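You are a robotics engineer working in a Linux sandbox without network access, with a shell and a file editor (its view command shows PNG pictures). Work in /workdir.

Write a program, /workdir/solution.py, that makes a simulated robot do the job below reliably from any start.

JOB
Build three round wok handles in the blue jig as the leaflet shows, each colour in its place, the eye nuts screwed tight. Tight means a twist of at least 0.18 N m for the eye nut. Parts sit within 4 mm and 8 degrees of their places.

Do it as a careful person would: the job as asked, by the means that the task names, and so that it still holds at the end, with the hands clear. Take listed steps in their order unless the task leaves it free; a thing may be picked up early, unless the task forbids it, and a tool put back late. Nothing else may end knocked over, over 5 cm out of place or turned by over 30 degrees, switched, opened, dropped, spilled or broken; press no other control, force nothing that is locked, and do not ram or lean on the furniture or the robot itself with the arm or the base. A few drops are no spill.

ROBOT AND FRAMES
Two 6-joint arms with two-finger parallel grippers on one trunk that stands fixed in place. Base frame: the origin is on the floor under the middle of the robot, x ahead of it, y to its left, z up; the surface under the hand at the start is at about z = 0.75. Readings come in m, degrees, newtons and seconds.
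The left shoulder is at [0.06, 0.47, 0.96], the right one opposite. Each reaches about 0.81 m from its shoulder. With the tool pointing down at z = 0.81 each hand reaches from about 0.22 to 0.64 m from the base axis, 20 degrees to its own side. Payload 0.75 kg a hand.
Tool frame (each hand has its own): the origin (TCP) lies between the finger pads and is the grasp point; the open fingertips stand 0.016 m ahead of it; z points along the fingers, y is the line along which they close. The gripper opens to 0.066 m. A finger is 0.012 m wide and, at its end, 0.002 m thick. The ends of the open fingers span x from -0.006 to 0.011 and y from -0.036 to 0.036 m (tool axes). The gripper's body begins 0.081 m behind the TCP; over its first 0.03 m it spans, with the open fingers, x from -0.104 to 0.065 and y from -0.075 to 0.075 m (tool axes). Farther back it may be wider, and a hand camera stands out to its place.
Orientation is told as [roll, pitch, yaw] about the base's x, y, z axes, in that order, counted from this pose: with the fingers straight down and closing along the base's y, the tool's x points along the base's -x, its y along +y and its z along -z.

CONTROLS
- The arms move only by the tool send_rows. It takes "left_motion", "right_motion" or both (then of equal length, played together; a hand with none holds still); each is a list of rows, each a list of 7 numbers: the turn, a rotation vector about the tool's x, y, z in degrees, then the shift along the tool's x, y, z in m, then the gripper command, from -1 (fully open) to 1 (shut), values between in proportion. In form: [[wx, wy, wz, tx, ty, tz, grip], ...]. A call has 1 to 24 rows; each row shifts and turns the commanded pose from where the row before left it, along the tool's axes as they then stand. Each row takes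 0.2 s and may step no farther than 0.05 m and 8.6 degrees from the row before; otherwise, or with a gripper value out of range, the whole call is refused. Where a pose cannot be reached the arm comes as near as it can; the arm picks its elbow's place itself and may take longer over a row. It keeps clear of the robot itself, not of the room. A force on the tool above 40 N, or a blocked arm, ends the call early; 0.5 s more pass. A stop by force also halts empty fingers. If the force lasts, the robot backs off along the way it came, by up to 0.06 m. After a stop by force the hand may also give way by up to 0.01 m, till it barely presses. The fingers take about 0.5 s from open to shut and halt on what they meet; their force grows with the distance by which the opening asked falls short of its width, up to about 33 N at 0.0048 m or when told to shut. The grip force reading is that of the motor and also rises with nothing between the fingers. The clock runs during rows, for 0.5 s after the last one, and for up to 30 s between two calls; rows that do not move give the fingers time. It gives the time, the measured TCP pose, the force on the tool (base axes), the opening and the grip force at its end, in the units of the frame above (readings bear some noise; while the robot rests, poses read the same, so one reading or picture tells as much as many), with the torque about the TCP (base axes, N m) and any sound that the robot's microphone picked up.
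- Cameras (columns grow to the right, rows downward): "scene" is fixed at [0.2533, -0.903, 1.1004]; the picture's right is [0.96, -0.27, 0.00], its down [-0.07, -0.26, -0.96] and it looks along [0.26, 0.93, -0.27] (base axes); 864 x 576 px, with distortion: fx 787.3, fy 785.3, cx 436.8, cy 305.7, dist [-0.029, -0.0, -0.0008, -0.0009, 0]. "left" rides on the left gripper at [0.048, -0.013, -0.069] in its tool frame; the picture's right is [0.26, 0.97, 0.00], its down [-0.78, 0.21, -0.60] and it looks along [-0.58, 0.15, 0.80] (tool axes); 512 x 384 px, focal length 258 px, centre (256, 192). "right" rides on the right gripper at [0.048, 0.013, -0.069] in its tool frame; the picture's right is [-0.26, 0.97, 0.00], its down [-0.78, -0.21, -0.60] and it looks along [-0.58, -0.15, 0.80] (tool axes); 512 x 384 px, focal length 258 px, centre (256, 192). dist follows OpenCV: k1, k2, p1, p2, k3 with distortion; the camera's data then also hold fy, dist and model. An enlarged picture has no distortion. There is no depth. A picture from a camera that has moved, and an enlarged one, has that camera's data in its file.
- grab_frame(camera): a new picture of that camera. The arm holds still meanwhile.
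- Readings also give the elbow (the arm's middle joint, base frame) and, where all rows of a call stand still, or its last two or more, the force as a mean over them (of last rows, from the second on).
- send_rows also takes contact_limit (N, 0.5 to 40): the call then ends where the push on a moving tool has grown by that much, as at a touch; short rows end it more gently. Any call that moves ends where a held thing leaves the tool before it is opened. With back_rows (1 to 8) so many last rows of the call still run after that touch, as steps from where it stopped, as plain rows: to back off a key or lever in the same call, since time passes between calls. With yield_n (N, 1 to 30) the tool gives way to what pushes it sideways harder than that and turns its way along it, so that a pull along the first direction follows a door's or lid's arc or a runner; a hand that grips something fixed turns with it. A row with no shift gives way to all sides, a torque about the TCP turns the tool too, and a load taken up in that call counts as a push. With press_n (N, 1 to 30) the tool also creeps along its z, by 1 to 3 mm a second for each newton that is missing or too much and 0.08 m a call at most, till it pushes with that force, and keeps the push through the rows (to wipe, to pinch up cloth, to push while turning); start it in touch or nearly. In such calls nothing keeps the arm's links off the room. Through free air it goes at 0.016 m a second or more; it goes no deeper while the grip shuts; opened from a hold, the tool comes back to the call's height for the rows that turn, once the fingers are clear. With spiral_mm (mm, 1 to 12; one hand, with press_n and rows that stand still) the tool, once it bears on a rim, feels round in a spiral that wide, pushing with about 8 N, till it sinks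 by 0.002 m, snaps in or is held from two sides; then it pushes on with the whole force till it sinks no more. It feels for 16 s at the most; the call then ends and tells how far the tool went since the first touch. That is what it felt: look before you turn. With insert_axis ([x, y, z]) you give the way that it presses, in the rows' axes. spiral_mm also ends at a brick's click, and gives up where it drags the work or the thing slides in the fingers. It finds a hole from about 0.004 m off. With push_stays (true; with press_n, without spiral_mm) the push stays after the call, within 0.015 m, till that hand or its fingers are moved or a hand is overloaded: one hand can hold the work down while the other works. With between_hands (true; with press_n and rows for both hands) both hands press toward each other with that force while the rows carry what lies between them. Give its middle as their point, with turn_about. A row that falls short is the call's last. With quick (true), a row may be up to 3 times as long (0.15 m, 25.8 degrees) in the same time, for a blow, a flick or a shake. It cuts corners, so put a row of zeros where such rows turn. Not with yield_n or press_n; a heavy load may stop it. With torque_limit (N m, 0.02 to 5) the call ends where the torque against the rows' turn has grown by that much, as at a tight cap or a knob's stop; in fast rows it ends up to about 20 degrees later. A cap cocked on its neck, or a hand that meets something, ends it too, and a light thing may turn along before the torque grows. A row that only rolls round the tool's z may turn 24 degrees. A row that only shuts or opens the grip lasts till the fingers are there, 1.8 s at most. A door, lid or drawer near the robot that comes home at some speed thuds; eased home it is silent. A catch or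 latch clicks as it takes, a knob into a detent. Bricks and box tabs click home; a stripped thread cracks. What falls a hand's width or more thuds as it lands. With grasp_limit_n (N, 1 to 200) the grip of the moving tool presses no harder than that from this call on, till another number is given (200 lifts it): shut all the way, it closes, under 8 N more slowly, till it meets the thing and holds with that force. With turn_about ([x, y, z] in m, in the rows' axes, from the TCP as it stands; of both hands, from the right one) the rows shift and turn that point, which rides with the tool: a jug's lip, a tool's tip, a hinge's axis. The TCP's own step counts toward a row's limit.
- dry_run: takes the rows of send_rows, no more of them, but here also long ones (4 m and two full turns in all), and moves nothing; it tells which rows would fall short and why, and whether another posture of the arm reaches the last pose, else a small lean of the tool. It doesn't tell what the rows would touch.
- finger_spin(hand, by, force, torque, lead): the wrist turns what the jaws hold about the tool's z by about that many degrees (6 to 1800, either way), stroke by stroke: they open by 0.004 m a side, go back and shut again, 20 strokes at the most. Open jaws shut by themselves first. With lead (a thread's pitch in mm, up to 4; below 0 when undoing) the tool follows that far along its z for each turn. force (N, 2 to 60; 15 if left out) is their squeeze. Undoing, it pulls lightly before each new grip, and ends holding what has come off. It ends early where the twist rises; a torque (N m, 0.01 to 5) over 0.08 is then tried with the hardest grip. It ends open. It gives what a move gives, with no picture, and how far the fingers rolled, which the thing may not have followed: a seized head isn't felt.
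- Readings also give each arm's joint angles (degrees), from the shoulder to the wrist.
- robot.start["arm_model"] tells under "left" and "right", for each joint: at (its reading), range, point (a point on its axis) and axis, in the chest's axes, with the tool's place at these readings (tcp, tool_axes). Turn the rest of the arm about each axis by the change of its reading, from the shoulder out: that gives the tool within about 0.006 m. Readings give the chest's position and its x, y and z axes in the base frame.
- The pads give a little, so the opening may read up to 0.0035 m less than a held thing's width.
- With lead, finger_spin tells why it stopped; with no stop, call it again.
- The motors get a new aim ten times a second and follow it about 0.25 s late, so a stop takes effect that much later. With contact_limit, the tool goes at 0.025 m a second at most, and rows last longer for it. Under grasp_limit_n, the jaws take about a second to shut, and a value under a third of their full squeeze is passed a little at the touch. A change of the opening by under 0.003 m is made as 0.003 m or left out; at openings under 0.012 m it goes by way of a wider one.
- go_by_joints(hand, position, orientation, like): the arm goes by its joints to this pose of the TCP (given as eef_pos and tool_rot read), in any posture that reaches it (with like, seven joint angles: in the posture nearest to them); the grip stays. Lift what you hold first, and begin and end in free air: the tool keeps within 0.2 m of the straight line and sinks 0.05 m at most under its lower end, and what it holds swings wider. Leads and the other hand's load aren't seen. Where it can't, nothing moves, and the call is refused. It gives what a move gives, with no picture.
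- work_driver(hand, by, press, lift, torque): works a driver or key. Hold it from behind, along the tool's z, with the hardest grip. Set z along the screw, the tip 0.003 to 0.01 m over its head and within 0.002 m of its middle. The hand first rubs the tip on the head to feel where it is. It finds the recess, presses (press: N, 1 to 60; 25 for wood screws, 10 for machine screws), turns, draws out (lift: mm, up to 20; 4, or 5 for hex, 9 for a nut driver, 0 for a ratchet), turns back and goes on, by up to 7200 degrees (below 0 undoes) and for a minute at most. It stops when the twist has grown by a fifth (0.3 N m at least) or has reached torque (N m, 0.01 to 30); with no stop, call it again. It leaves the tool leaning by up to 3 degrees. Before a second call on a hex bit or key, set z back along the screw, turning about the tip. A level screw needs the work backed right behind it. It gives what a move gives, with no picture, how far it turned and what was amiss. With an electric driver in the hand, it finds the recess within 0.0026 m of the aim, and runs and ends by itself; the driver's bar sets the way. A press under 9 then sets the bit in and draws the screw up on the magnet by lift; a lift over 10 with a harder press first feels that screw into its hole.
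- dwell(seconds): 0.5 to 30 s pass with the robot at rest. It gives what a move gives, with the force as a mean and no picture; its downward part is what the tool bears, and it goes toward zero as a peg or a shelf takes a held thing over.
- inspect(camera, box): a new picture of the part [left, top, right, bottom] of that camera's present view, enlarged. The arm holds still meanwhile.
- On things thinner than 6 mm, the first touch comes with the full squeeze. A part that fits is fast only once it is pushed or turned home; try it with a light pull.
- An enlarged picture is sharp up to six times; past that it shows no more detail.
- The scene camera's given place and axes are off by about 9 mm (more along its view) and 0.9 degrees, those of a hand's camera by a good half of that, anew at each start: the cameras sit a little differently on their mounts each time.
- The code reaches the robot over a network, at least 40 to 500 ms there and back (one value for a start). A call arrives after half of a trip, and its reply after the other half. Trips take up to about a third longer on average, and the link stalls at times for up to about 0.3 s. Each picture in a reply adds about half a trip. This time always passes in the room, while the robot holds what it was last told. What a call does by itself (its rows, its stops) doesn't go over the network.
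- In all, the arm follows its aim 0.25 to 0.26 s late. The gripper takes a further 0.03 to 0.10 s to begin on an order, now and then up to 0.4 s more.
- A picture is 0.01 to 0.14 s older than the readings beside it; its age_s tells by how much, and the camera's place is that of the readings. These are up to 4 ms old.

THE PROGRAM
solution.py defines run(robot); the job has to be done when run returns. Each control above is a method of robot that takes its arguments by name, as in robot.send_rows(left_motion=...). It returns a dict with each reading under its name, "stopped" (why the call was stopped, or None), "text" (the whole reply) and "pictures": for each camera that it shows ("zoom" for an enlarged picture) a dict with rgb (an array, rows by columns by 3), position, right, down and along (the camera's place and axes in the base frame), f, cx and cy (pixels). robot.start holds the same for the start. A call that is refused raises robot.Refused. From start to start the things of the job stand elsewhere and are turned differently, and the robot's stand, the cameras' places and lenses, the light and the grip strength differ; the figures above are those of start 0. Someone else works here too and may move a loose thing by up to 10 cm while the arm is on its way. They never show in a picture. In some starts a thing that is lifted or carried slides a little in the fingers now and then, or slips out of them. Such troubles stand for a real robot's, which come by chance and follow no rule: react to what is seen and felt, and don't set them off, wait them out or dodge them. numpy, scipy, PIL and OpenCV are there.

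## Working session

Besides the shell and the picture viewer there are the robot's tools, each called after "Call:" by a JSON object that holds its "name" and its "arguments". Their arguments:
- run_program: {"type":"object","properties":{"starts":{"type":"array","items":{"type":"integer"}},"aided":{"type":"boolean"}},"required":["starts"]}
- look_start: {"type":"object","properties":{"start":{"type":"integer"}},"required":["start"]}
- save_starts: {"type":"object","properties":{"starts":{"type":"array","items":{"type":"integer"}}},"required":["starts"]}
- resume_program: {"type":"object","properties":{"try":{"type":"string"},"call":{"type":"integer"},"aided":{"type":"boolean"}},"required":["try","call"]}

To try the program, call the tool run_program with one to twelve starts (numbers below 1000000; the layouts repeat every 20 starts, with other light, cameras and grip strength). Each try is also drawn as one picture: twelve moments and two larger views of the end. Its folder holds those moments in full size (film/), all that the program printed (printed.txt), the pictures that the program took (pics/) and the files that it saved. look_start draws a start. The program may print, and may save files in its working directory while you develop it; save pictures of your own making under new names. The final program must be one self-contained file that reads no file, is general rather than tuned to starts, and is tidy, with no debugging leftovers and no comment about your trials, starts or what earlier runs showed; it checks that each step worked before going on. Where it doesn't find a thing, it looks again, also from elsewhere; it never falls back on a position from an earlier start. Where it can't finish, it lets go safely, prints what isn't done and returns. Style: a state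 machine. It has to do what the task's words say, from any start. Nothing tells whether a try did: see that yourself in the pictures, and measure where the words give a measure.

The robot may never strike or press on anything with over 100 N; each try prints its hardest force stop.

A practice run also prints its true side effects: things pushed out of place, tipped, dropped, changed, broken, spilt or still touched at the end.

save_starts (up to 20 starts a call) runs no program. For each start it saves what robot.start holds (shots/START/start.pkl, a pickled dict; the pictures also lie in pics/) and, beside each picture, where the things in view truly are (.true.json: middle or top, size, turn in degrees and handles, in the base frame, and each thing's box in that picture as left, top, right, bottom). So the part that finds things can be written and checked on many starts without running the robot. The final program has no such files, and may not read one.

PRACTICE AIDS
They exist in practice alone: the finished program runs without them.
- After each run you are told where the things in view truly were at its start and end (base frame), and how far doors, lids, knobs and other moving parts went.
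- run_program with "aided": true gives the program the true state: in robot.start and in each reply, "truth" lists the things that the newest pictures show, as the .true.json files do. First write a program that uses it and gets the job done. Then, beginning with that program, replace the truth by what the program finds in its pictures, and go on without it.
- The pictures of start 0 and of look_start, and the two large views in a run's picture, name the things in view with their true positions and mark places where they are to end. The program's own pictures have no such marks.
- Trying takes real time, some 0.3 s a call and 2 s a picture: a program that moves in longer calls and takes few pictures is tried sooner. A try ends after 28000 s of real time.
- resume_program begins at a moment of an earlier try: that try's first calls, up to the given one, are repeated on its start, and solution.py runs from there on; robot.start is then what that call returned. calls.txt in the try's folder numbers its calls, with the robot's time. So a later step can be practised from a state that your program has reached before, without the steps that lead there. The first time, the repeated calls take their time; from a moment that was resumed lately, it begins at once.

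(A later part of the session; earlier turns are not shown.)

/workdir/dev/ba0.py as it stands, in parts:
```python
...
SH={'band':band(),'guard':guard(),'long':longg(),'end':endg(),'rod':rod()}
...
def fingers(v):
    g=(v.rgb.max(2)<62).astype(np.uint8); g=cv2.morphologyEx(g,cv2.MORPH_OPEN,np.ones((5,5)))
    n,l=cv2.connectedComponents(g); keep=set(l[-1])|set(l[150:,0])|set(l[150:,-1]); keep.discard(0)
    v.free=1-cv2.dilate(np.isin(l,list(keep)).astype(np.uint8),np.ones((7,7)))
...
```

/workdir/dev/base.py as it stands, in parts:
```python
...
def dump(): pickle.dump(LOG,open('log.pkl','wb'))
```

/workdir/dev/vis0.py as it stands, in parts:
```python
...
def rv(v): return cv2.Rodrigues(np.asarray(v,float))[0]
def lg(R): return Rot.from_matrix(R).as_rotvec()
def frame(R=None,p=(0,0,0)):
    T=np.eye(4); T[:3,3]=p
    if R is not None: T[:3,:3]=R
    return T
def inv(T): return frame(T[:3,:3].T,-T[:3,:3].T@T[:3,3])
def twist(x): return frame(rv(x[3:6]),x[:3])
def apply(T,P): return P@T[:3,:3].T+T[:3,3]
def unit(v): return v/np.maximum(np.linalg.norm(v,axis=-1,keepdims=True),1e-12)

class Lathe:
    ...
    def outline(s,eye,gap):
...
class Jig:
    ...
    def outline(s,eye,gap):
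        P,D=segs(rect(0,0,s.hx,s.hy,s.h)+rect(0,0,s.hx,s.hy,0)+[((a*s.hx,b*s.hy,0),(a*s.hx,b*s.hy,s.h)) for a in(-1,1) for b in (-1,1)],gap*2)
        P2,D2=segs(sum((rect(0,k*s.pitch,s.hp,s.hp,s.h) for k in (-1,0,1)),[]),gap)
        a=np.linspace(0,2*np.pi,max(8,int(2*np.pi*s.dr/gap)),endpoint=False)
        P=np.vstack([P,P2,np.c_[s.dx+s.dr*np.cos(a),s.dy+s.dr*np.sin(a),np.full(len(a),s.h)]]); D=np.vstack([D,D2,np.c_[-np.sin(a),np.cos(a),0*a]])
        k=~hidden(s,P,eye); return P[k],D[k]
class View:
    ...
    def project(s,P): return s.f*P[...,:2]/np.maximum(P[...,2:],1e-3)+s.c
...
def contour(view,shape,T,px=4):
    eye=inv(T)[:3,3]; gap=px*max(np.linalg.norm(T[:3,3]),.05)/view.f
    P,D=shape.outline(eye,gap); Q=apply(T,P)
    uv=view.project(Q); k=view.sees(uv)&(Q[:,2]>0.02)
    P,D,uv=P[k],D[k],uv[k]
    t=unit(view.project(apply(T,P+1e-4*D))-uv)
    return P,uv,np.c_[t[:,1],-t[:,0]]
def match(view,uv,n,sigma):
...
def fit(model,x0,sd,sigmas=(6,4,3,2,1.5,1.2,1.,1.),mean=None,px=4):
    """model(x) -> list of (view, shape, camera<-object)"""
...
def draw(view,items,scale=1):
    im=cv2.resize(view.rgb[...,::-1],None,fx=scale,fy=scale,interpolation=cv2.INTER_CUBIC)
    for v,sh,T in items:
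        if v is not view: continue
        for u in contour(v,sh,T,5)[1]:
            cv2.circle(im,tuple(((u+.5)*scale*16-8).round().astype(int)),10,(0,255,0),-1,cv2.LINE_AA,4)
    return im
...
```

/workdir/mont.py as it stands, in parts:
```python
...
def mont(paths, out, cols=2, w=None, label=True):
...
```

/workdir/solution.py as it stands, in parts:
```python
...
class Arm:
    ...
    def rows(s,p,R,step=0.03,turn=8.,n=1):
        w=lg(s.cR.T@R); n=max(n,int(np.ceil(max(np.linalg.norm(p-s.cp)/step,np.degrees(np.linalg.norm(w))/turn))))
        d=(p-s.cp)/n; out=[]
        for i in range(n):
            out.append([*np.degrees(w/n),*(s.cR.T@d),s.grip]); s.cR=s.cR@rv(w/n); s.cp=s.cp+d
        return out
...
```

View /workdir/v/a.png

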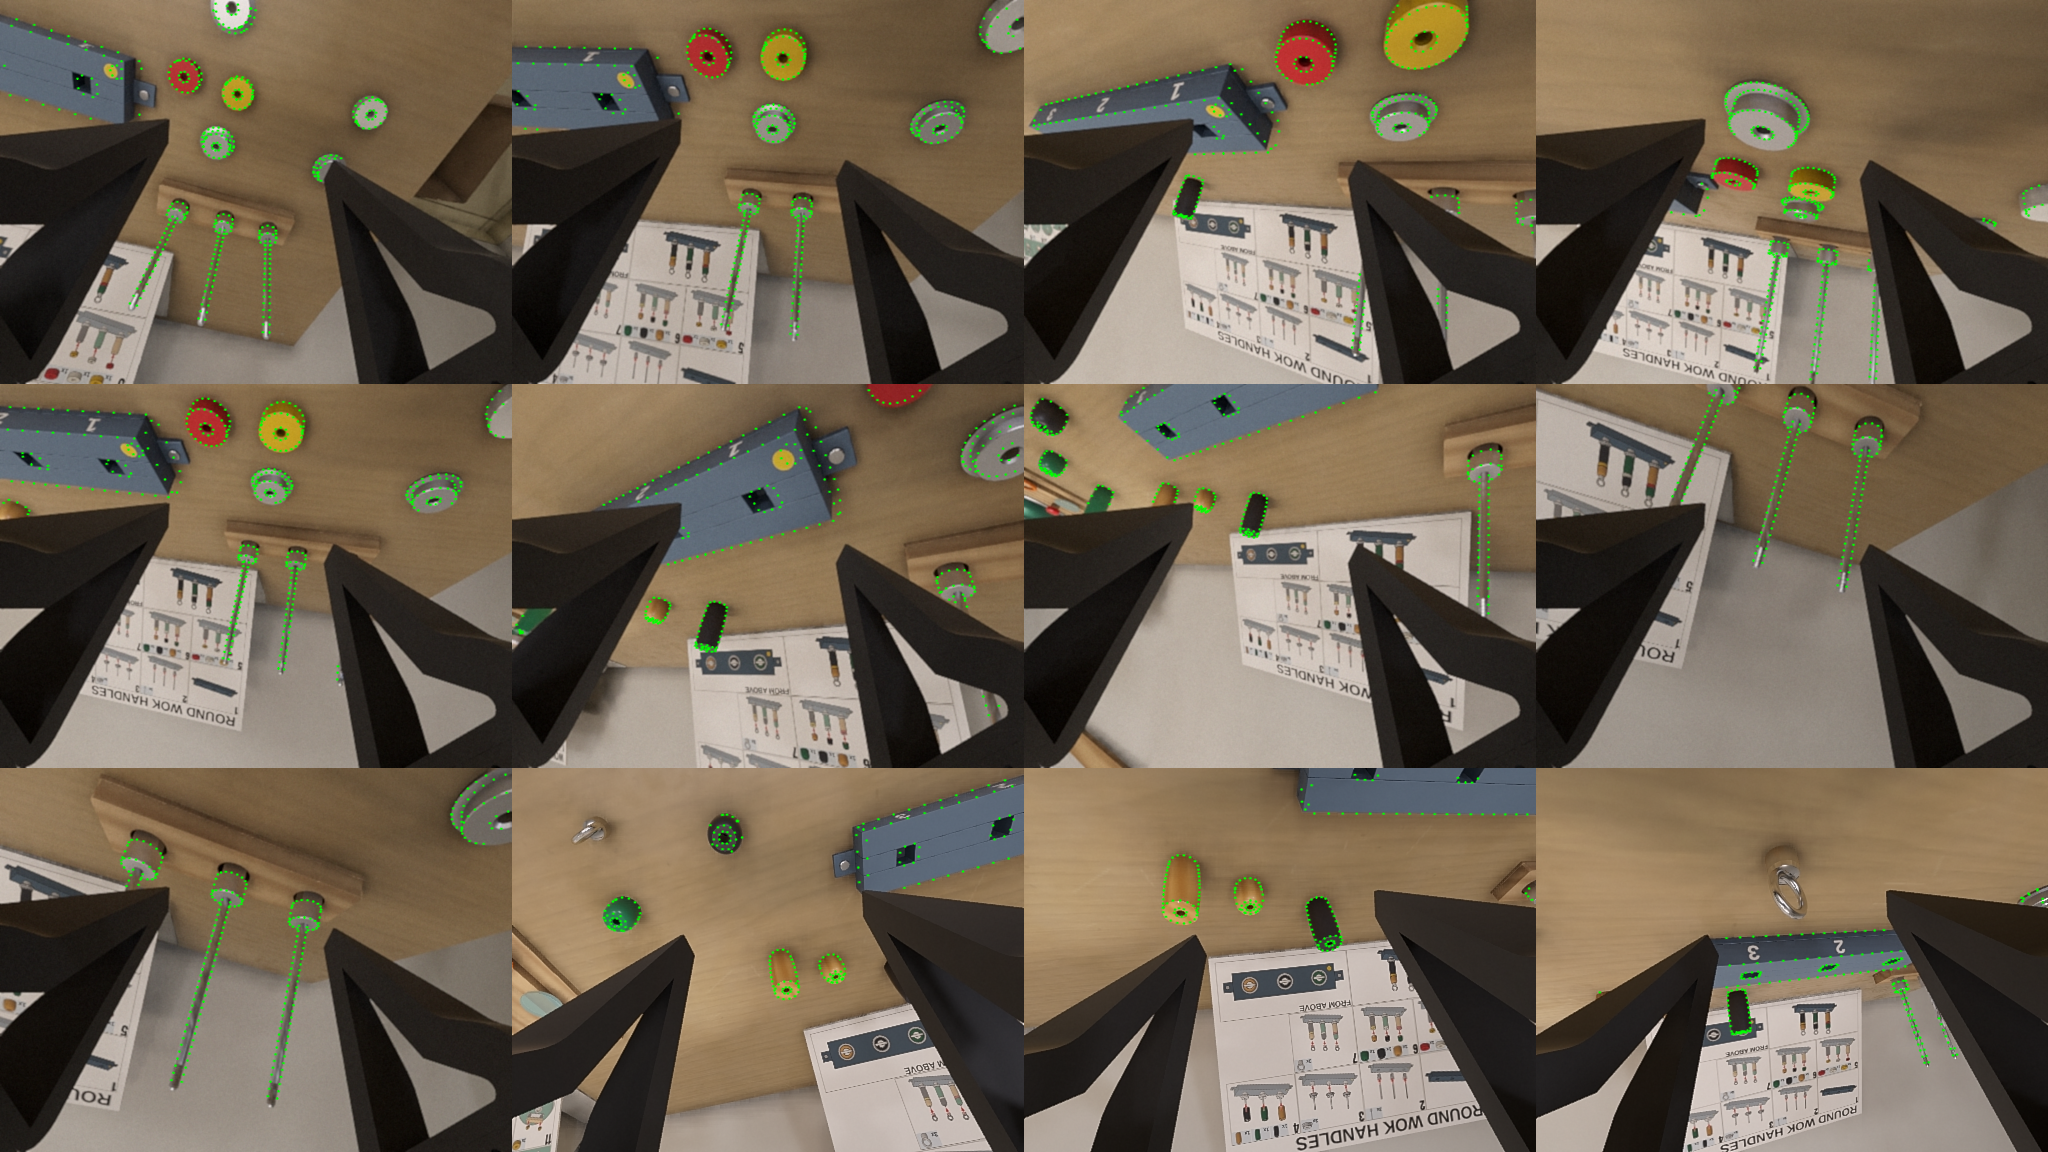

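```bash
cd /workdir; cat > dev/ba1.py <<'EOF'
import sys; sys.path.insert(0,'/workdir/dev'); sys.path.insert(0,'/workdir')
from ba0 import *
import inspect
from scipy.spatial import cKDTree
log=pickle.load(open('dev/log4.pkl','rb'))
views=[]; cams=[]; meta=[]
for l in log:
    if l['cam']=='scene': continue
    v=View(l['pic'])
    if 'C' in l: fingers(v); cams.append(l['C']); meta.append(l); base=v
    else:
        s=base.f/v.f; M=np.array([[s,0,base.c[0]-s*v.c[0]],[0,s,base.c[1]-s*v.c[1]]])
        v.free=cv2.warpAffine(base.free,M,(512,384),flags=cv2.WARP_INVERSE_MAP)
    views.append((v,len(cams)-1))
S=None
for k in (6,7,8,9):
    j=json.load(open(f'runs/002_start0/pics/{k:03d}_zoom.json')); j['rgb']=cv2.imread(f'runs/002_start0/pics/{k:03d}_zoom.png')[...,::-1].copy()
    v=View(j)
    if S is None:
        S=frame(v.read[:3,:3]@rv(-np.radians([0.244,1.364,-0.012])),v.read[:3,3]+[.014,.004,.005]); cams.append(S)
    views.append((v,len(cams)-1))
MK={'band':band,'guard':guard,'long':longg,'end':endg,'rod':rod,'jig':Jig}
PAR={k:{n:float(p.default) for n,p in inspect.signature(f).parameters.items()} for k,f in MK.items()}
PAR['jig'].update(hy=120,dy=108)
FIX={'h','c','pitch'}
O=[[k,frame(None,[*t['centre'][:2],t['foot_top_z'][0]])] for t in truth for k in SH if k in t['name']]+[['jig',frame(None,[.5,-.025,.75])]]
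O0=[T.copy() for k,T in O]
names=[(k,n) for k in PAR for n in PAR[k] if n not in FIX or (k=='jig')]
nc=6*len(cams); no=2*len(O); N=nc+no+len(names)
vs=[v for v,c in views if c==len(cams)-1]
x,q,_=fit(lambda x:[(v,MK[k](**PAR[k]),inv(cams[-1]@twist(x))@T) for v in vs for k,T in O if k!='jig'],np.zeros(6),[.003]*3+[.003]*3,sigmas=(16,12,8,6,4,3,2)); cams[-1]=cams[-1]@twist(x); print(q)
for sigma in (6,6,5,4,4,3,3,2,2,1.5,1.5,1.2,1,1):
    H=np.zeros((N,N)); g=np.zeros(N); sh={k:MK[k](**PAR[k]) for k in PAR}
    shp={(k,n):MK[k](**{**PAR[k],n:PAR[k][n]+.01}) for k,n in names}; Q=[]
    for v,c in views:
        for oi,(k,T) in enumerate(O):
            A=inv(cams[c])@T; P,uv,n=contour(v,sh[k],A)
            if len(P)<5: continue
            sg=sigma*(1 if v.f<300 else 1.5); off,w=match(v,uv,n,sg); W=w/(1+(off/(.6*sg))**2)/(2*sg)**2; Q.append(w*np.exp(-.5*(off/.8)**2))
            J=np.zeros((len(P),N)); pr=lambda A,P=P:((v.project(apply(A,P))-uv)*n).sum(1)
            for i in range(6): J[:,6*c+i]=pr(inv(cams[c]@twist(np.eye(6)[i]*1e-5))@T)/1e-5
            for i in range(2): J[:,nc+2*oi+i]=pr(A@twist(np.eye(6)[i]*1e-5))/1e-5
            for j,key in enumerate(names):
                if key[0]!=k: continue
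                P2=shp[key].outline(inv(A)[:3,3],4*max(np.linalg.norm(A[:3,3]),.05)/v.f)[0]; d,ix=cKDTree(P2).query(P)
                J[:,nc+no+j]=pr(A,P2[ix])/.01*(d<1e-4)
            H+=J.T@(W[:,None]*J); g+=J.T@(W*off)
    pri=np.r_[np.tile([1/.01**2]*3+[1/.05**2]*3,len(cams)),np.full(no-2,1/.0003**2),[1e4,1e4],np.full(len(names),1.)]
    g[nc:nc+no]+=pri[nc:nc+no]*np.concatenate([a[:2,3]-T[:2,3] for a,(k,T) in zip(O0,O)])
    d=np.linalg.solve(H+np.diag(pri),g)
    for c in range(len(cams)): cams[c]=cams[c]@twist(d[6*c:6*c+6])
    for oi in range(len(O)): O[oi][1][:2,3]+=d[nc+2*oi:nc+2*oi+2]
    for j,(k,n) in enumerate(names): PAR[k][n]+=d[nc+no+j]
    print(sigma,'%.3f'%np.concatenate(Q).mean(),end='; ')
print()
for k in PAR: print(k,{n:round(float(x),2) for n,x in PAR[k].items()})
print(O[-1][1][:3,3]*1e3)
for l,C in zip(meta,cams):
    l['C']=C; E=inv(View(l['pic']).read)@C; print(l['side'],E[:3,3]*1e3,np.degrees(lg(E[:3,:3])),l['q'])
pickle.dump(meta,open('dev/meta4.pkl','wb'))
ims=[draw(v,[(v,sh[k],inv(cams[c])@T) for k,T in O]) for v,c in views if v.f>300]
mont(ims[:5]+ims[6:9],'v/a.png',4); mont(ims[-4:],'v/b.png',2)
EOF
time python3 dev/ba1.py
```

```text
0.3948072354841018
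6 0.392; 6 0.495; 5 0.560; 4 0.612; 4 0.632; 3 0.651; 3 0.666; 2 0.680; 2 0.695; 1.5 0.705; 1.5 0.717; 1.2 0.724; 1 0.731; 1 0.735; 
band {'r': 15.68, 'h': 12.0, 'c': 0.5, 'a': 4.37}
guard {'R': 20.05, 't': 2.25, 'r': 15.74, 'h': 12.0, 'c': 0.5, 'a': 4.84}
long {'r0': 13.91, 'r1': 15.21, 'r2': 15.66, 'h': 62.0, 'a': 3.55}
end {'r0': 14.75, 'r1': 15.67, 'r2': 15.44, 'r3': 14.61, 'r4': 13.11, 'r5': 10.28, 'h': 30.0, 'a': 4.48}
rod {'z0': 20.81, 'z1': 34.46, 'R': 10.93, 'r': 2.94, 'h': 160.0, 'c': 1.2}
jig {'hx': 31.92, 'hy': 125.15, 'h': 25.59, 'hp': 8.34, 'pitch': 85.09, 'dx': -19.61, 'dy': 114.32, 'dr': 5.95}
[498.03 -29.78 750.  ]
left [ 5.66  6.37 -9.31] [ 2.33 -1.07 -3.16] [32.8 21.6  0.  80.9  0.2 77.7 32.5]
left [ 6.4   4.65 -8.34] [ 1.11  0.58 -4.17] [ 36.8  18.6   0.  100.9  -7.8  43.4  22.1]
left [ 9.27  5.35 -8.42] [-0.09  2.36 -3.8 ] [ 40.1  23.4   0.  111.7   0.7   9.4  -0.5]
left [ 9.95  5.11 -5.84] [ 0.2   3.06 -3.01] [ 48.9  23.1   0.  125.8 -88.9  15.8 113.2]
left [ 7.97  4.45 -7.36] [ 0.83  2.23 -3.62] [ 42.6  10.6   0.  119.  -34.2  22.5  50.4]
left [ 8.57  4.36 -9.57] [ 0.26  0.03 -4.38] [43.2 35.2  0.  80.3  0.5 44.2 -1.8]
left [ 8.92  5.42 -9.32] [-0.03  1.35 -3.98] [43.7 20.6  0.  94.   1.9 27.  -2.6]
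left [ 9.13  6.96 -4.18] [ 2.12  1.86 -3.14] [ 34.2  21.4   0.   94.3 -36.8  35.2  58.9]
left [ 9.44  6.57 -3.3 ] [ 1.55  2.86 -3.07] [ 34.7  29.2   0.  100.6 -56.   25.8  81.7]
right [-3.8  -3.78 -0.66] [-0.1   2.24  2.71] [29.7 18.6  0.  85.6  0.3 75.5 29.1]
right [-3.74 -2.14 -2.9 ] [-1.    1.21  2.86] [33.4 21.9  0.  87.8 -5.5 50.7 16.8]
right [-0.95 -6.1  -9.01] [ 1.15 -0.16  2.47] [ 57.1  18.6   0.  123.  -70.4  16.5  93.1]
right [-7.16 -5.37 -8.96] [ 1.75 -0.32  2.17] [ 41.8  16.6   0.  130.8 -76.7  22.7 111.6]
right [-5.63 -2.44 -5.53] [0.32 0.59 3.03] [ 30.3  27.5   0.  102.8 -43.4  24.5  66.3]
right [-1.16 -3.58 -4.  ] [-1.37  0.73  2.53] [ 48.3  24.5   0.   84.4 -12.7  37.9  21.5]
right [-0.33 -4.77 -1.37] [-1.83  1.48  2.12] [45.9 38.5  0.  53.7 -0.4 72.3  1.1]
right [-3.37 -1.07 -2.66] [-2.1  -0.57  2.19] [45.9 37.1  0.  88.3 -2.  14.4  2.7]
right [-3.47 -5.3  -2.  ] [0.1  2.19 2.76] [38.3 18.2  0.  88.9  0.2 74.5 37.7]
right [-2.32 -4.96 -1.93] [0.18 2.01 2.66] [38.3 18.1  0.  88.7  0.2 74.5 38. ]
right [-2.65 -4.75 -1.81] [0.21 2.04 2.68] [38.3 18.1  0.  88.7  0.2 74.5 38.1]
right [-2.7  -3.04 -1.55] [0.56 2.04 2.63] [38.3 18.   0.  88.7  0.2 74.5 38.1]
real	0m18.838s
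user	0m34.508s
sys	0m0.387s
```

View /workdir/v/a.png

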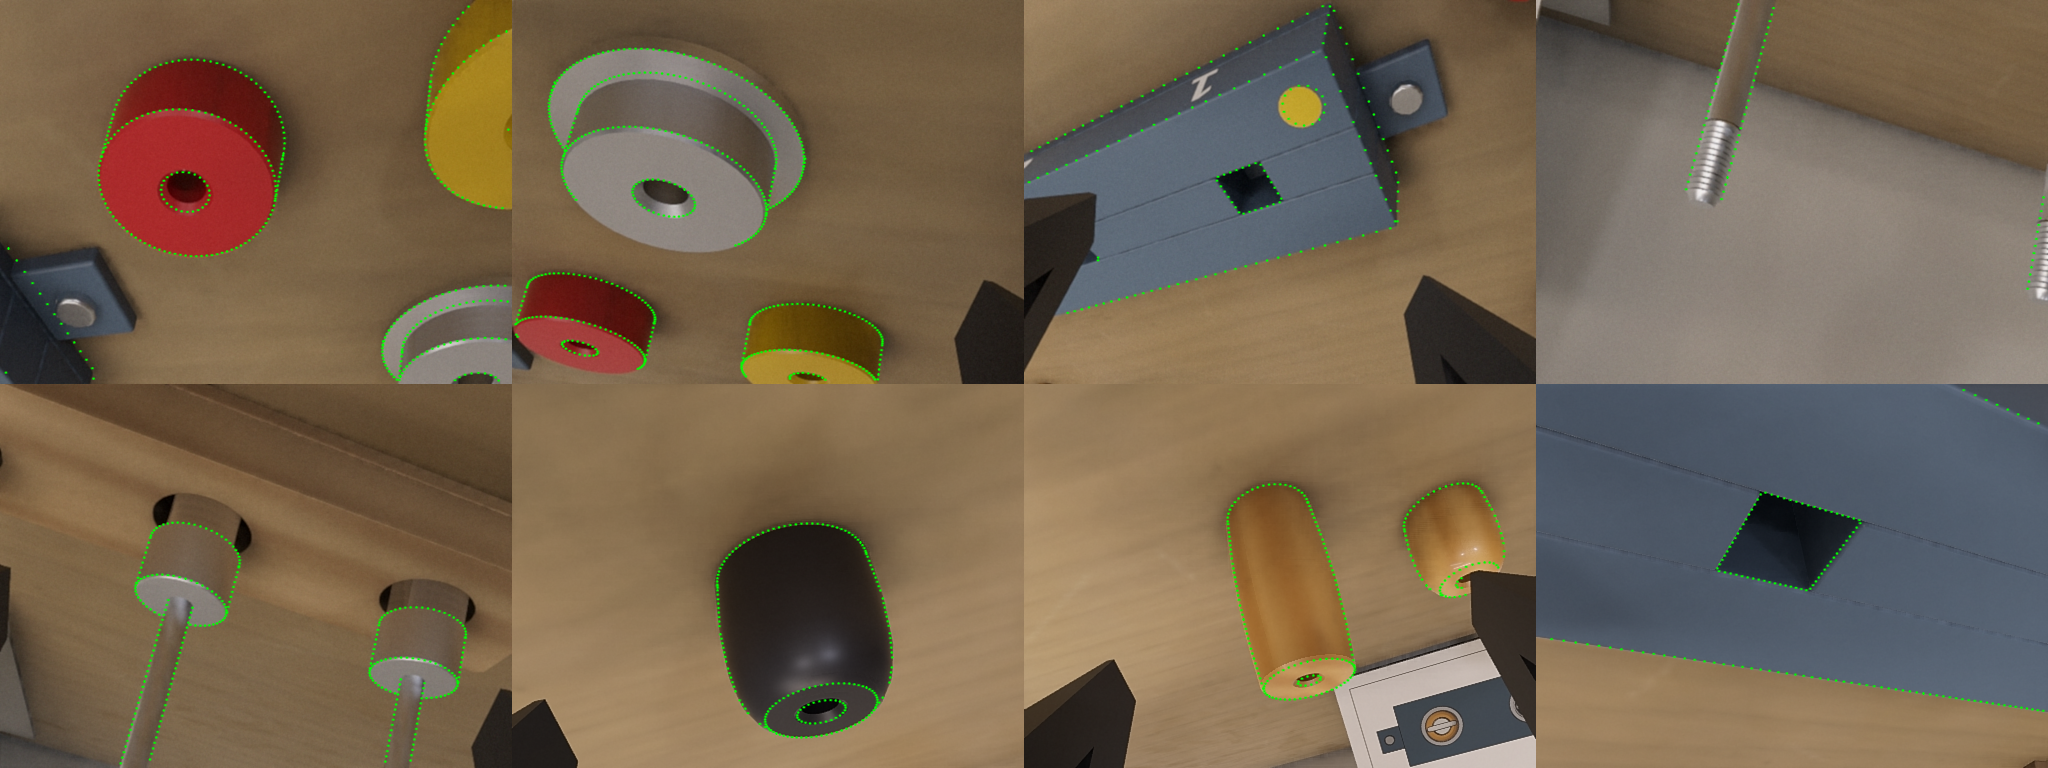

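```bash
cd /workdir; cat > dev/kin0.py <<'EOF'
from vis0 import *
import pickle
DOWN=np.diag([-1.,1.,-1.]); JN=[0,1,3,4,5,6]
class Chain:
    def __init__(s,start,side):
        m=start['arm_model'][side]; o=np.array(start['chest position'])
        s.q0=np.radians(m['at'])[JN]; s.ax=unit(np.array(m['axis'])[JN]); s.pt=np.array(m['point'])[JN]+o
        s.T0=frame(Rot.from_matrix(np.array(m['tool_axes']).T).as_matrix(),np.array(m['tcp'])+o); s.lim=np.radians(m['range'])[JN]
    def fk(s,q):
        T=np.eye(4); A=[];P=[]
        for a,p,d in zip(s.ax,s.pt,q-s.q0):
            A.append(T[:3,:3]@a); P.append(apply(T,p)); R=rv(a*d); T=T@frame(R,p-R@p)
        return T@s.T0,np.array(A),np.array(P)
    def ik(s,G,q):
        q=q.copy()
        for _ in range(30):
            T,A,P=s.fk(q); e=np.r_[G[:3,3]-T[:3,3],lg(G[:3,:3]@T[:3,:3].T)]
            if abs(e).max()<1e-6: break
            J=np.vstack([np.cross(A,T[:3,3]-P).T,A.T]); q+=np.linalg.solve(J.T@J+1e-6*np.eye(6),J.T@e)
        return q
def pose(r,side): return frame(Rot.from_euler('xyz',r[side+'_tool_rot'],degrees=True).as_matrix()@DOWN,r[side+'_eef_pos'])
EOF
cat > dev/t1.py <<'EOF'
import sys; sys.path.insert(0,'/workdir/dev')
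from kin0 import *
np.set_printoptions(precision=2,suppress=True,linewidth=200)
st=pickle.load(open('shots/0/start.pkl','rb')); ch={s:Chain(st,s) for s in('left','right')}
for run,step in (('004',2),('003',4)):
  for l in [l for l in pickle.load(open(f'runs/{run}_start0/log.pkl','rb')) if l['kind']=='move'][::step]:
    s=l['side']; q=np.radians(l['r'][s+'_joint angles'])[JN]; T=pose(l['r'],s); F=ch[s].fk(q)[0]
    qc=ch[s].ik(frame(l['cR'],l['cp']),q); qm=ch[s].ik(T,q)
    print(s[0],(F-T)[:3,3]*1e3,'q-qc',np.degrees(qm-qc),'qm-q',np.degrees(qm-q))
EOF
python3 dev/t1.py
```

```text
r [ 0.08 -0.05  0.47] q-qc [ 0.2   0.79  0.06  0.29 -0.41  0.27] qm-q [ 0.04  0.02  0.07 -0.04 -0.05  0.08]
l [ 0.01 -0.38  0.05] q-qc [-0.33  1.64 -0.38  0.64  0.46 -0.28] qm-q [-0.03 -0.03  0.07 -0.04 -0.04 -0.06]
l [0.3  0.05 0.44] q-qc [-0.22  1.74 -0.58 -1.81 -0.38  1.79] qm-q [ 0.06  0.06  0.03 -0.31  0.05  0.43]
l [0.52 0.18 0.17] q-qc [-0.13 -1.29  1.52 -0.21 -0.53  0.3 ] qm-q [ 0.03 -0.01  0.04  0.09  0.01 -0.05]
l [-0.07 -0.71  0.38] q-qc [ 0.04 -0.61  0.08  1.74 -0.04 -1.57] qm-q [-0.05  0.01  0.03 -0.02  0.05 -0.04]
l [ 0.27 -0.3   0.15] q-qc [-0.61  1.19 -0.25  0.61 -0.75 -0.6 ] qm-q [-0.   -0.03  0.05  0.02  0.04  0.  ]
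r [-0.04  0.13  0.38] q-qc [ 0.23 -0.99  1.15  0.31 -0.44 -0.25] qm-q [-0.03  0.05 -0.    0.03  0.01  0.04]
r [0.18 0.19 1.03] q-qc [-0.3  -0.62 -0.73  1.49  0.41 -1.06] qm-q [ 0.01  0.14  0.   -0.12  0.    0.14]
r [ 0.3  -0.72  0.42] q-qc [ 0.26 -0.43  0.59 -0.28 -0.33  0.59] qm-q [ 0.09  0.07 -0.03 -0.04  0.02  0.07]
r [-0.38  0.05  0.5 ] q-qc [ 0.08 -0.58  0.45 -0.11 -0.37  0.4 ] qm-q [-0.05  0.12 -0.12  0.08  0.05  0.05]
r [-0.1   0.15  0.47] q-qc [-0.07  1.12  0.74  0.04 -0.5  -0.69] qm-q [-0.01  0.02  0.06 -0.03 -0.08  0.01]
r [0.05 0.13 0.53] q-qc [-0.18  1.08  0.36  0.2  -0.07 -0.34] qm-q [-0.02  0.08 -0.02  0.02  0.05  0.06]
r [-0.12  0.05  0.08] q-qc [-0.17  0.91  0.38  0.15 -0.13 -0.32] qm-q [-0.    0.01 -0.   -0.02 -0.01 -0.01]
l [ 0.13 -0.23  0.58] q-qc [-0.29  0.81  0.08  0.28 -0.14 -0.31] qm-q [ 0.   -0.01  0.11 -0.04 -0.06 -0.04]
r [-0.08 -0.41 -0.27] q-qc [ 0.18 -0.52  0.46 -0.08  0.2   0.2 ] qm-q [ 0.02  0.01 -0.04  0.   -0.06  0.04]
r [ 0.08 -0.31  0.49] q-qc [ 0.21 -0.51  0.35 -0.2   0.11  0.31] qm-q [ 0.07  0.06  0.03 -0.21 -0.08  0.24]
r [ 0.06 -0.23  0.72] q-qc [-0.12  0.1  -0.6   0.2   0.58 -0.23] qm-q [ 0.03  0.1  -0.05 -0.02  0.05  0.  ]
r [ 0.57 -0.12  0.79] q-qc [-0.16  0.77 -0.82  0.25  0.74 -0.33] qm-q [ 0.07  0.05  0.04 -0.08  0.05  0.11]
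r [0.19 0.15 0.84] q-qc [-0.1   1.39 -0.68  0.2   0.71 -0.23] qm-q [ 0.04  0.05  0.07 -0.14 -0.01  0.14]
r [-0.17 -0.01 -0.15] q-qc [ 0.07  1.32 -0.14  0.01  0.5   0.05] qm-q [ 0.    0.02 -0.07 -0.05  0.07  0.04]
r [ 0.   -0.52  0.2 ] q-qc [ 0.23  0.55  0.25 -0.11  0.26  0.23] qm-q [ 0.07  0.07 -0.05 -0.15 -0.04  0.18]
r [ 0.34 -0.5   0.11] q-qc [-0.13 -0.29  0.2   0.4   0.21 -0.43] qm-q [ 0.04  0.02 -0.01  0.08 -0.04 -0.07]
r [ 0.21 -0.55  0.79] q-qc [-0.06 -0.45  0.28  0.24  0.11 -0.26] qm-q [ 0.02  0.09  0.01  0.11 -0.1  -0.1 ]
r [ 0.3  -0.12  0.73] q-qc [ 0.1   0.22 -0.3  -0.04  0.52  0.02] qm-q [ 0.03  0.04  0.07 -0.02 -0.06 -0.01]
r [ 0.13 -0.07  0.59] q-qc [ 0.08  1.04 -0.48  0.14  0.56 -0.13] qm-q [-0.    0.04  0.04  0.07 -0.05 -0.17]
r [-0.54  0.09  0.34] q-qc [ 0.26  1.58 -0.68  0.01  0.77  0.15] qm-q [-0.05  0.07 -0.03 -0.01 -0.06 -0.04]
r [ 0.06 -0.6   0.11] q-qc [ 0.    1.39 -0.25  0.15  0.49 -0.14] qm-q [ 0.02  0.07 -0.09  0.11  0.   -0.07]
r [0.23 0.09 0.8 ] q-qc [-0.26  0.46  0.49  0.37  0.09 -0.46] qm-q [-0.    0.05  0.03  0.08  0.02 -0.03]
r [ 0.11 -0.37  0.24] q-qc [-0.15  0.5   0.39  0.16  0.11 -0.13] qm-q [ 0.03  0.03  0.02 -0.01 -0.09  0.  ]
r [ 0.44 -0.1   0.21] q-qc [-0.12  0.8   0.09  0.04  0.24 -0.02] qm-q [ 0.06 -0.    0.03 -0.06  0.05  0.07]
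r [-0.11  0.03  0.06] q-qc [-0.09  0.58 -0.45  0.23  0.88 -0.32] qm-q [-0.    0.04 -0.07 -0.01  0.09  0.04]
r [-0.01 -0.12 -0.11] q-qc [-0.06  0.18 -0.53  0.3   0.72 -0.41] qm-q [ 0.03 -0.01  0.03 -0.11 -0.07 -0.  ]
r [-0.14 -0.43 -0.35] q-qc [-0.09 -0.18 -0.61  0.45  0.72 -0.53] qm-q [-0.   -0.02  0.01  0.05 -0.17 -0.06]
r [ 0.54 -0.07  0.76] q-qc [-0.06 -0.34 -0.25  0.23  0.46 -0.22] qm-q [ 0.03  0.02  0.08  0.08 -0.03 -0.06]
r [-0.2   0.03 -0.14] q-qc [ 0.1   0.1   0.24 -0.1   0.11  0.21] qm-q [-0.01 -0.02  0.03 -0.05 -0.09 -0.  ]
```

```bash
cd /workdir; cat > dev/t2.py <<'EOF'
import sys; sys.path.insert(0,'/workdir/dev')
from kin0 import *
np.set_printoptions(precision=2,suppress=True,linewidth=200)
st=pickle.load(open('shots/0/start.pkl','rb')); ch={s:Chain(st,s) for s in('left','right')}
for run,side in (('003','right'),('004','right'),('004','left')):
  S=[];Tq=[];Q=[]
  for l in [l for l in pickle.load(open(f'runs/{run}_start0/log.pkl','rb')) if l['kind']=='move' and l['side']==side]:
    s=l['side']; q=np.radians(l['r'][s+'_joint angles'])[JN]; T=pose(l['r'],s); F,A,P=ch[s].fk(q)
    qc=ch[s].ik(frame(l['cR'],l['cp']),q); qm=ch[s].ik(T,q)
    J=np.vstack([np.cross(A,F[:3,3]-P).T,A.T]); tau=J.T@np.r_[l['r'][s+'_wrist_force'],l['r'][s+'_moment']]
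    S.append(np.degrees(qc-qm)); Tq.append(tau); Q.append(np.degrees(qm))
  S=np.array(S);Tq=np.array(Tq);Q=np.array(Q)
  print(run,side)
  for j in range(6):
    c=np.polyfit(Tq[:,j],S[:,j],1); print(j,'deg/Nm, off',c,'res %.2f'%np.std(S[:,j]-np.polyval(c,Tq[:,j])),'tau range',np.array([Tq[:,j].min(),Tq[:,j].max()]))
  if run=='003':
    for j in (0,1,2,4): print(j,' '.join('%.2f/%.2f'%(a,b) for a,b in zip(np.diff(Q[:29,j]),S[1:29,j])))
EOF
python3 dev/t2.py
```

```text
003 right
0 deg/Nm, off [-0.12  0.01] res 0.12 tau range [-1.46  1.72]
1 deg/Nm, off [-0.08 -0.37] res 0.66 tau range [-3.09  3.6 ]
2 deg/Nm, off [-0.1   0.18] res 0.14 tau range [-5.04  5.56]
3 deg/Nm, off [ 0.25 -0.16] res 0.15 tau range [-0.24  0.3 ]
4 deg/Nm, off [ 0.11 -0.43] res 0.13 tau range [-2.83  2.88]
5 deg/Nm, off [2.74 0.15] res 0.15 tau range [-0.1   0.09]
0 -0.05/-0.17 -0.10/-0.23 -0.19/-0.18 -0.20/-0.13 -0.17/-0.10 -0.03/-0.22 -0.15/-0.21 -0.20/-0.16 -0.01/-0.00 0.05/0.09 0.12/0.12 0.12/0.14 0.15/0.14 0.10/0.19 0.17/0.16 0.18/0.12 0.11/0.16 0.24/0.07 0.12/0.10 0.11/0.14 0.21/0.08 0.16/0.07 -0.01/-0.07 0.00/-0.22 -0.20/-0.17 -0.12/-0.20 -0.12/-0.23 -0.27/-0.11
1 0.45/0.48 0.07/0.59 0.25/0.52 0.13/0.58 0.15/0.62 0.21/0.59 0.26/0.51 0.18/0.52 0.05/0.28 0.00/0.10 0.02/-0.10 -0.06/-0.22 0.04/-0.45 -0.02/-0.60 -0.01/-0.77 -0.01/-0.94 -0.02/-1.10 0.02/-1.30 -0.09/-1.39 -0.00/-1.57 -0.14/-1.61 -0.26/-1.52 -0.03/-1.32 -0.07/-1.07 0.03/-0.92 -0.04/-0.71 0.03/-0.55 -0.00/-0.37
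2 0.11/-0.14 -0.10/-0.31 -0.13/-0.46 -0.21/-0.52 -0.34/-0.46 -0.30/-0.44 -0.38/-0.35 -0.47/-0.16 -0.12/0.25 0.04/0.49 0.17/0.60 0.32/0.56 0.14/0.70 0.24/0.74 0.20/0.82 0.24/0.85 0.40/0.73 0.24/0.76 0.36/0.68 0.35/0.59 0.36/0.50 0.34/0.43 0.02/0.14 0.07/-0.19 -0.17/-0.29 -0.39/-0.17 -0.18/-0.25 -0.34/-0.18
4 -0.30/-0.33 0.01/-0.28 -0.02/-0.20 0.02/-0.15 -0.03/-0.06 0.08/-0.07 0.11/-0.11 0.22/-0.26 0.06/-0.39 0.01/-0.47 0.04/-0.58 -0.15/-0.49 0.08/-0.63 -0.10/-0.60 0.07/-0.74 0.00/-0.80 -0.16/-0.70 0.00/-0.76 -0.11/-0.71 -0.15/-0.61 -0.13/-0.54 -0.02/-0.57 -0.02/-0.50 -0.11/-0.34 0.09/-0.37 0.04/-0.35 -0.04/-0.26 0.06/-0.26
004 right
0 deg/Nm, off [ 0.02 -0.02] res 0.21 tau range [-0.77  0.92]
1 deg/Nm, off [-0.24 -0.1 ] res 0.70 tau range [-2.98  3.55]
2 deg/Nm, off [-0.11 -0.05] res 0.47 tau range [-3.92  6.3 ]
3 deg/Nm, off [ 0.41 -0.2 ] res 0.42 tau range [-0.48  0.34]
4 deg/Nm, off [0.05 0.02] res 0.43 tau range [-1.82  4.56]
5 deg/Nm, off [0.63 0.07] res 0.54 tau range [-0.06  0.1 ]
004 left
0 deg/Nm, off [0.16 0.16] res 0.18 tau range [-1.75  1.07]
1 deg/Nm, off [-0.28 -0.22] res 1.06 tau range [-3.14  4.  ]
2 deg/Nm, off [-0.13 -0.05] res 0.42 tau range [-4.75  5.75]
3 deg/Nm, off [-1.   -0.44] res 0.89 tau range [-0.55  0.52]
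4 deg/Nm, off [0.06 0.13] res 0.49 tau range [-3.03  3.77]
5 deg/Nm, off [-3.72  0.36] res 0.84 tau range [-0.05  0.09]
```

```bash
cd /workdir; cat > dev/arm0.py <<'EOF'
import pickle, time
np.set_printoptions(precision=2,suppress=True,linewidth=200)
DOWN=np.diag([-1.,1.,-1.]); JN=[0,1,3,4,5,6]
LOG=[]
def tool(p,az,tilt): return frame(rv([0,0,np.radians(az)])@rv([0,-np.radians(tilt),0])@DOWN,p)
def gap(A,B): return np.r_[B[:3,3]-A[:3,3],lg(B[:3,:3]@A[:3,:3].T)]
def blend(A,B,t):
    e=gap(A,B)*t; return frame(rv(e[3:])@A[:3,:3],A[:3,3]+e[:3])
PLAY=np.radians([.16,1.05,.57,.3,.37,.3])
class Arm:
    def __init__(s,robot,side):
        s.robot=robot; s.side=side; st=robot.start
        m=st['arm_model'][side]; o=np.array(st['chest position'])
        s.q0=np.radians(m['at'])[JN]; s.ax=unit(np.array(m['axis'])[JN]); s.pt=np.array(m['point'])[JN]+o
        s.T0=frame(Rot.from_matrix(np.array(m['tool_axes']).T).as_matrix(),np.array(m['tcp'])+o)
        s.read(st); s.slack=np.zeros(6); s.grip=-1.; s.cmd=s.T.copy()
    def fk(s,q):
        T=np.eye(4); A=[];P=[]
        for a,p,d in zip(s.ax,s.pt,q-s.q0):
            A.append(T[:3,:3]@a); P.append(apply(T,p)); R=rv(a*d); T=T@frame(R,p-R@p)
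        T=T@s.T0; A=np.array(A)
        return T,np.vstack([np.cross(A,T[:3,3]-np.array(P)).T,A.T])
    def ik(s,G,q,damp=1e-6):
        q=q.copy(); W=np.array([1,1,1,.2,.2,.2])
        for _ in range(30):
            T,J=s.fk(q); e=gap(T,G)*W; J=J*W[:,None]
            d=np.linalg.solve(J.T@J+damp*np.eye(6),J.T@e); q+=d*min(1,.3/max(abs(d).max(),1e-9))
            if abs(d).max()<1e-6: break
        return q
    def read(s,r):
        s.r=r; s.T=frame(Rot.from_euler('xyz',r[s.side+'_tool_rot'],degrees=True).as_matrix()@DOWN,r[s.side+'_eef_pos'])
        q=np.radians(r[s.side+'_joint angles'])[JN]; T,J=s.fk(q); W=np.array([8,8,8,1,1,1.]); J=J*W[:,None]
        s.q=q+np.linalg.solve(J.T@J+np.eye(6),J.T@(gap(T,s.T)*W))
        s.f=np.array(r[s.side+'_wrist_force']); s.w=r[s.side+'_gripper_width']
    def play(s,qs,**kw):
        """qs: wanted joint path"""
        u=s.slack.copy(); q=s.q.copy(); A=s.fk(q+u)[0]; rows=[]; q00=s.q.copy(); u00=u.copy(); way=np.zeros(6)
        for qn in qs:
            d=qn-q; mv=abs(d)>np.radians(.03); way=np.where(mv,np.sign(d),way); u=np.where(mv,np.sign(d)*PLAY,u); q=np.where(mv,qn,q)
            B=s.fk(q+u)[0]; e=gap(A,B); n=int(np.ceil(max(np.linalg.norm(e[:3])/.048,np.linalg.norm(e[3:])/.145,1e-6)))
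            for k in range(n):
                C=blend(A,B,1/(n-k)); D=inv(A)@C; rows.append([*map(float,np.degrees(lg(D[:3,:3]))),*map(float,D[:3,3]),s.grip]); A=C; s.cmd=s.cmd@D
        for i in range(0,len(rows),24):
            r=s.robot.send_rows(**{s.side+'_motion':rows[i:i+24]},**kw); s.read(r)
            if r['stopped']: print('STOP',r['stopped']); break
        moved=(s.q-q00); s.slack=q+u-s.q
        sync=(way!=0)&((moved*way>np.radians(.12))|(len(qs)>2))
        s.slack=np.where(sync,way*PLAY,np.clip(s.slack,-PLAY,PLAY))
        LOG.append(dict(kind='move',side=s.side,cmd=s.cmd.copy(),T=s.T.copy(),q=s.q.copy(),q0=q00,want=q,way=way,u0=u00,n=len(qs),r={k:v for k,v in r.items() if k not in('pictures','truth')}))
        return r
    def move(s,G,step=.03,**kw):
        e=gap(s.T,G); n=int(np.ceil(max(np.linalg.norm(e[:3])/step,np.linalg.norm(e[3:])/.12,1e-6))); q=s.q; qs=[]
        for k in range(n): q=s.ik(blend(s.T,G,(k+1)/n),q); qs.append(q)
        return s.play(qs,**kw)
    def settle(s,G,n=5):
        out=[]
        for k in range(n):
            e=gap(s.T,G); out.append('%.1f/%.1f'%(np.hypot(*e[:2])*1e3,e[2]*1e3))
            if np.hypot(*e[:2])<.0004 and abs(e[2])<.001: break
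            s.move(G)
        return ' '.join(out)
    def pic(s,box=None,cam=None):
        cam=cam or s.side
        r=s.robot.grab_frame(camera=cam) if box is None else s.robot.inspect(camera=cam,box=[float(b) for b in box])
        p=list(r['pictures'].values())[0]
        LOG.append(dict(kind='pic',side=s.side,cam=cam,pic=p,q=s.q.copy(),T=s.T.copy(),w=s.w,slack=s.slack.copy(),truth=r.get('truth')))
        return p
    def jaws(s,g,n=3):
        s.grip=g; s.read(s.robot.send_rows(**{s.side+'_motion':[[0,0,0,0,0,0,g]]*n}))
def dump(): pickle.dump(LOG,open('log.pkl','wb'))
EOF
sed -n '1,/^def unit/p' dev/vis0.py > dev/geo0.py
cat dev/geo0.py dev/arm0.py > solution.py; cat >> solution.py <<'EOF'
def run(robot):
    L=Arm(robot,'left'); R=Arm(robot,'right'); rng=np.random.default_rng(1); t0=time.time()
    for a,sg in ((L,1),(R,-1)): a.move(tool([.3,.3*sg,1.05],-20*sg,10))
    for a,sg in ((L,1),(R,-1)):
        a.move(tool([.3,.25*sg,1.0],0,-15))
        for g in (-1,-.5,0,.5):
            a.jaws(g); a.pic(); a.pic([156,80,356,230])
        a.jaws(-1)
        for k in range(22):
            while True:
                p=np.array([rng.uniform(.27,.52),sg*rng.uniform(-.02,.33),rng.uniform(.85,1.0)]); tl=rng.uniform(-5,38)
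                az=np.degrees(np.arctan2(p[1]-.47*sg,p[0]-.06))+rng.uniform(-35,35)+15*sg
                if p[2]>.88+tl*.001 and p[0]>.3+tl*.002: continue
                if p[0]>.47 and sg>0 and p[1]>.0: continue
                G=tool(p,az,tl); w=apply(G,np.array([0,0,-.2]))
                if .33<np.linalg.norm(w-[.06,.47*sg,.96])<.585: break
            a.move(G); a.pic()
        G=tool([.49,.055 if sg>0 else -.03,.94],-40*sg,30)
        a.move(tool([.45,.055 if sg>0 else -.03,.98],-40*sg,30)); a.move(G); print(a.side,a.settle(G))
        for k in range(8):
            G2=G.copy(); G2[:3,3]+=rng.normal(0,.002,3); print(a.settle(G2))
            if k%2:
                G2[2,3]-=.015; a.move(G2,step=.005); print('  down',gap(a.T,G2)[:3]*1e3); a.move(G)
        a.move(tool([.3,.3*sg,1.05],-20*sg,10))
    dump(); print(time.time()-t0)
EOF
```

```text
(no output)
```

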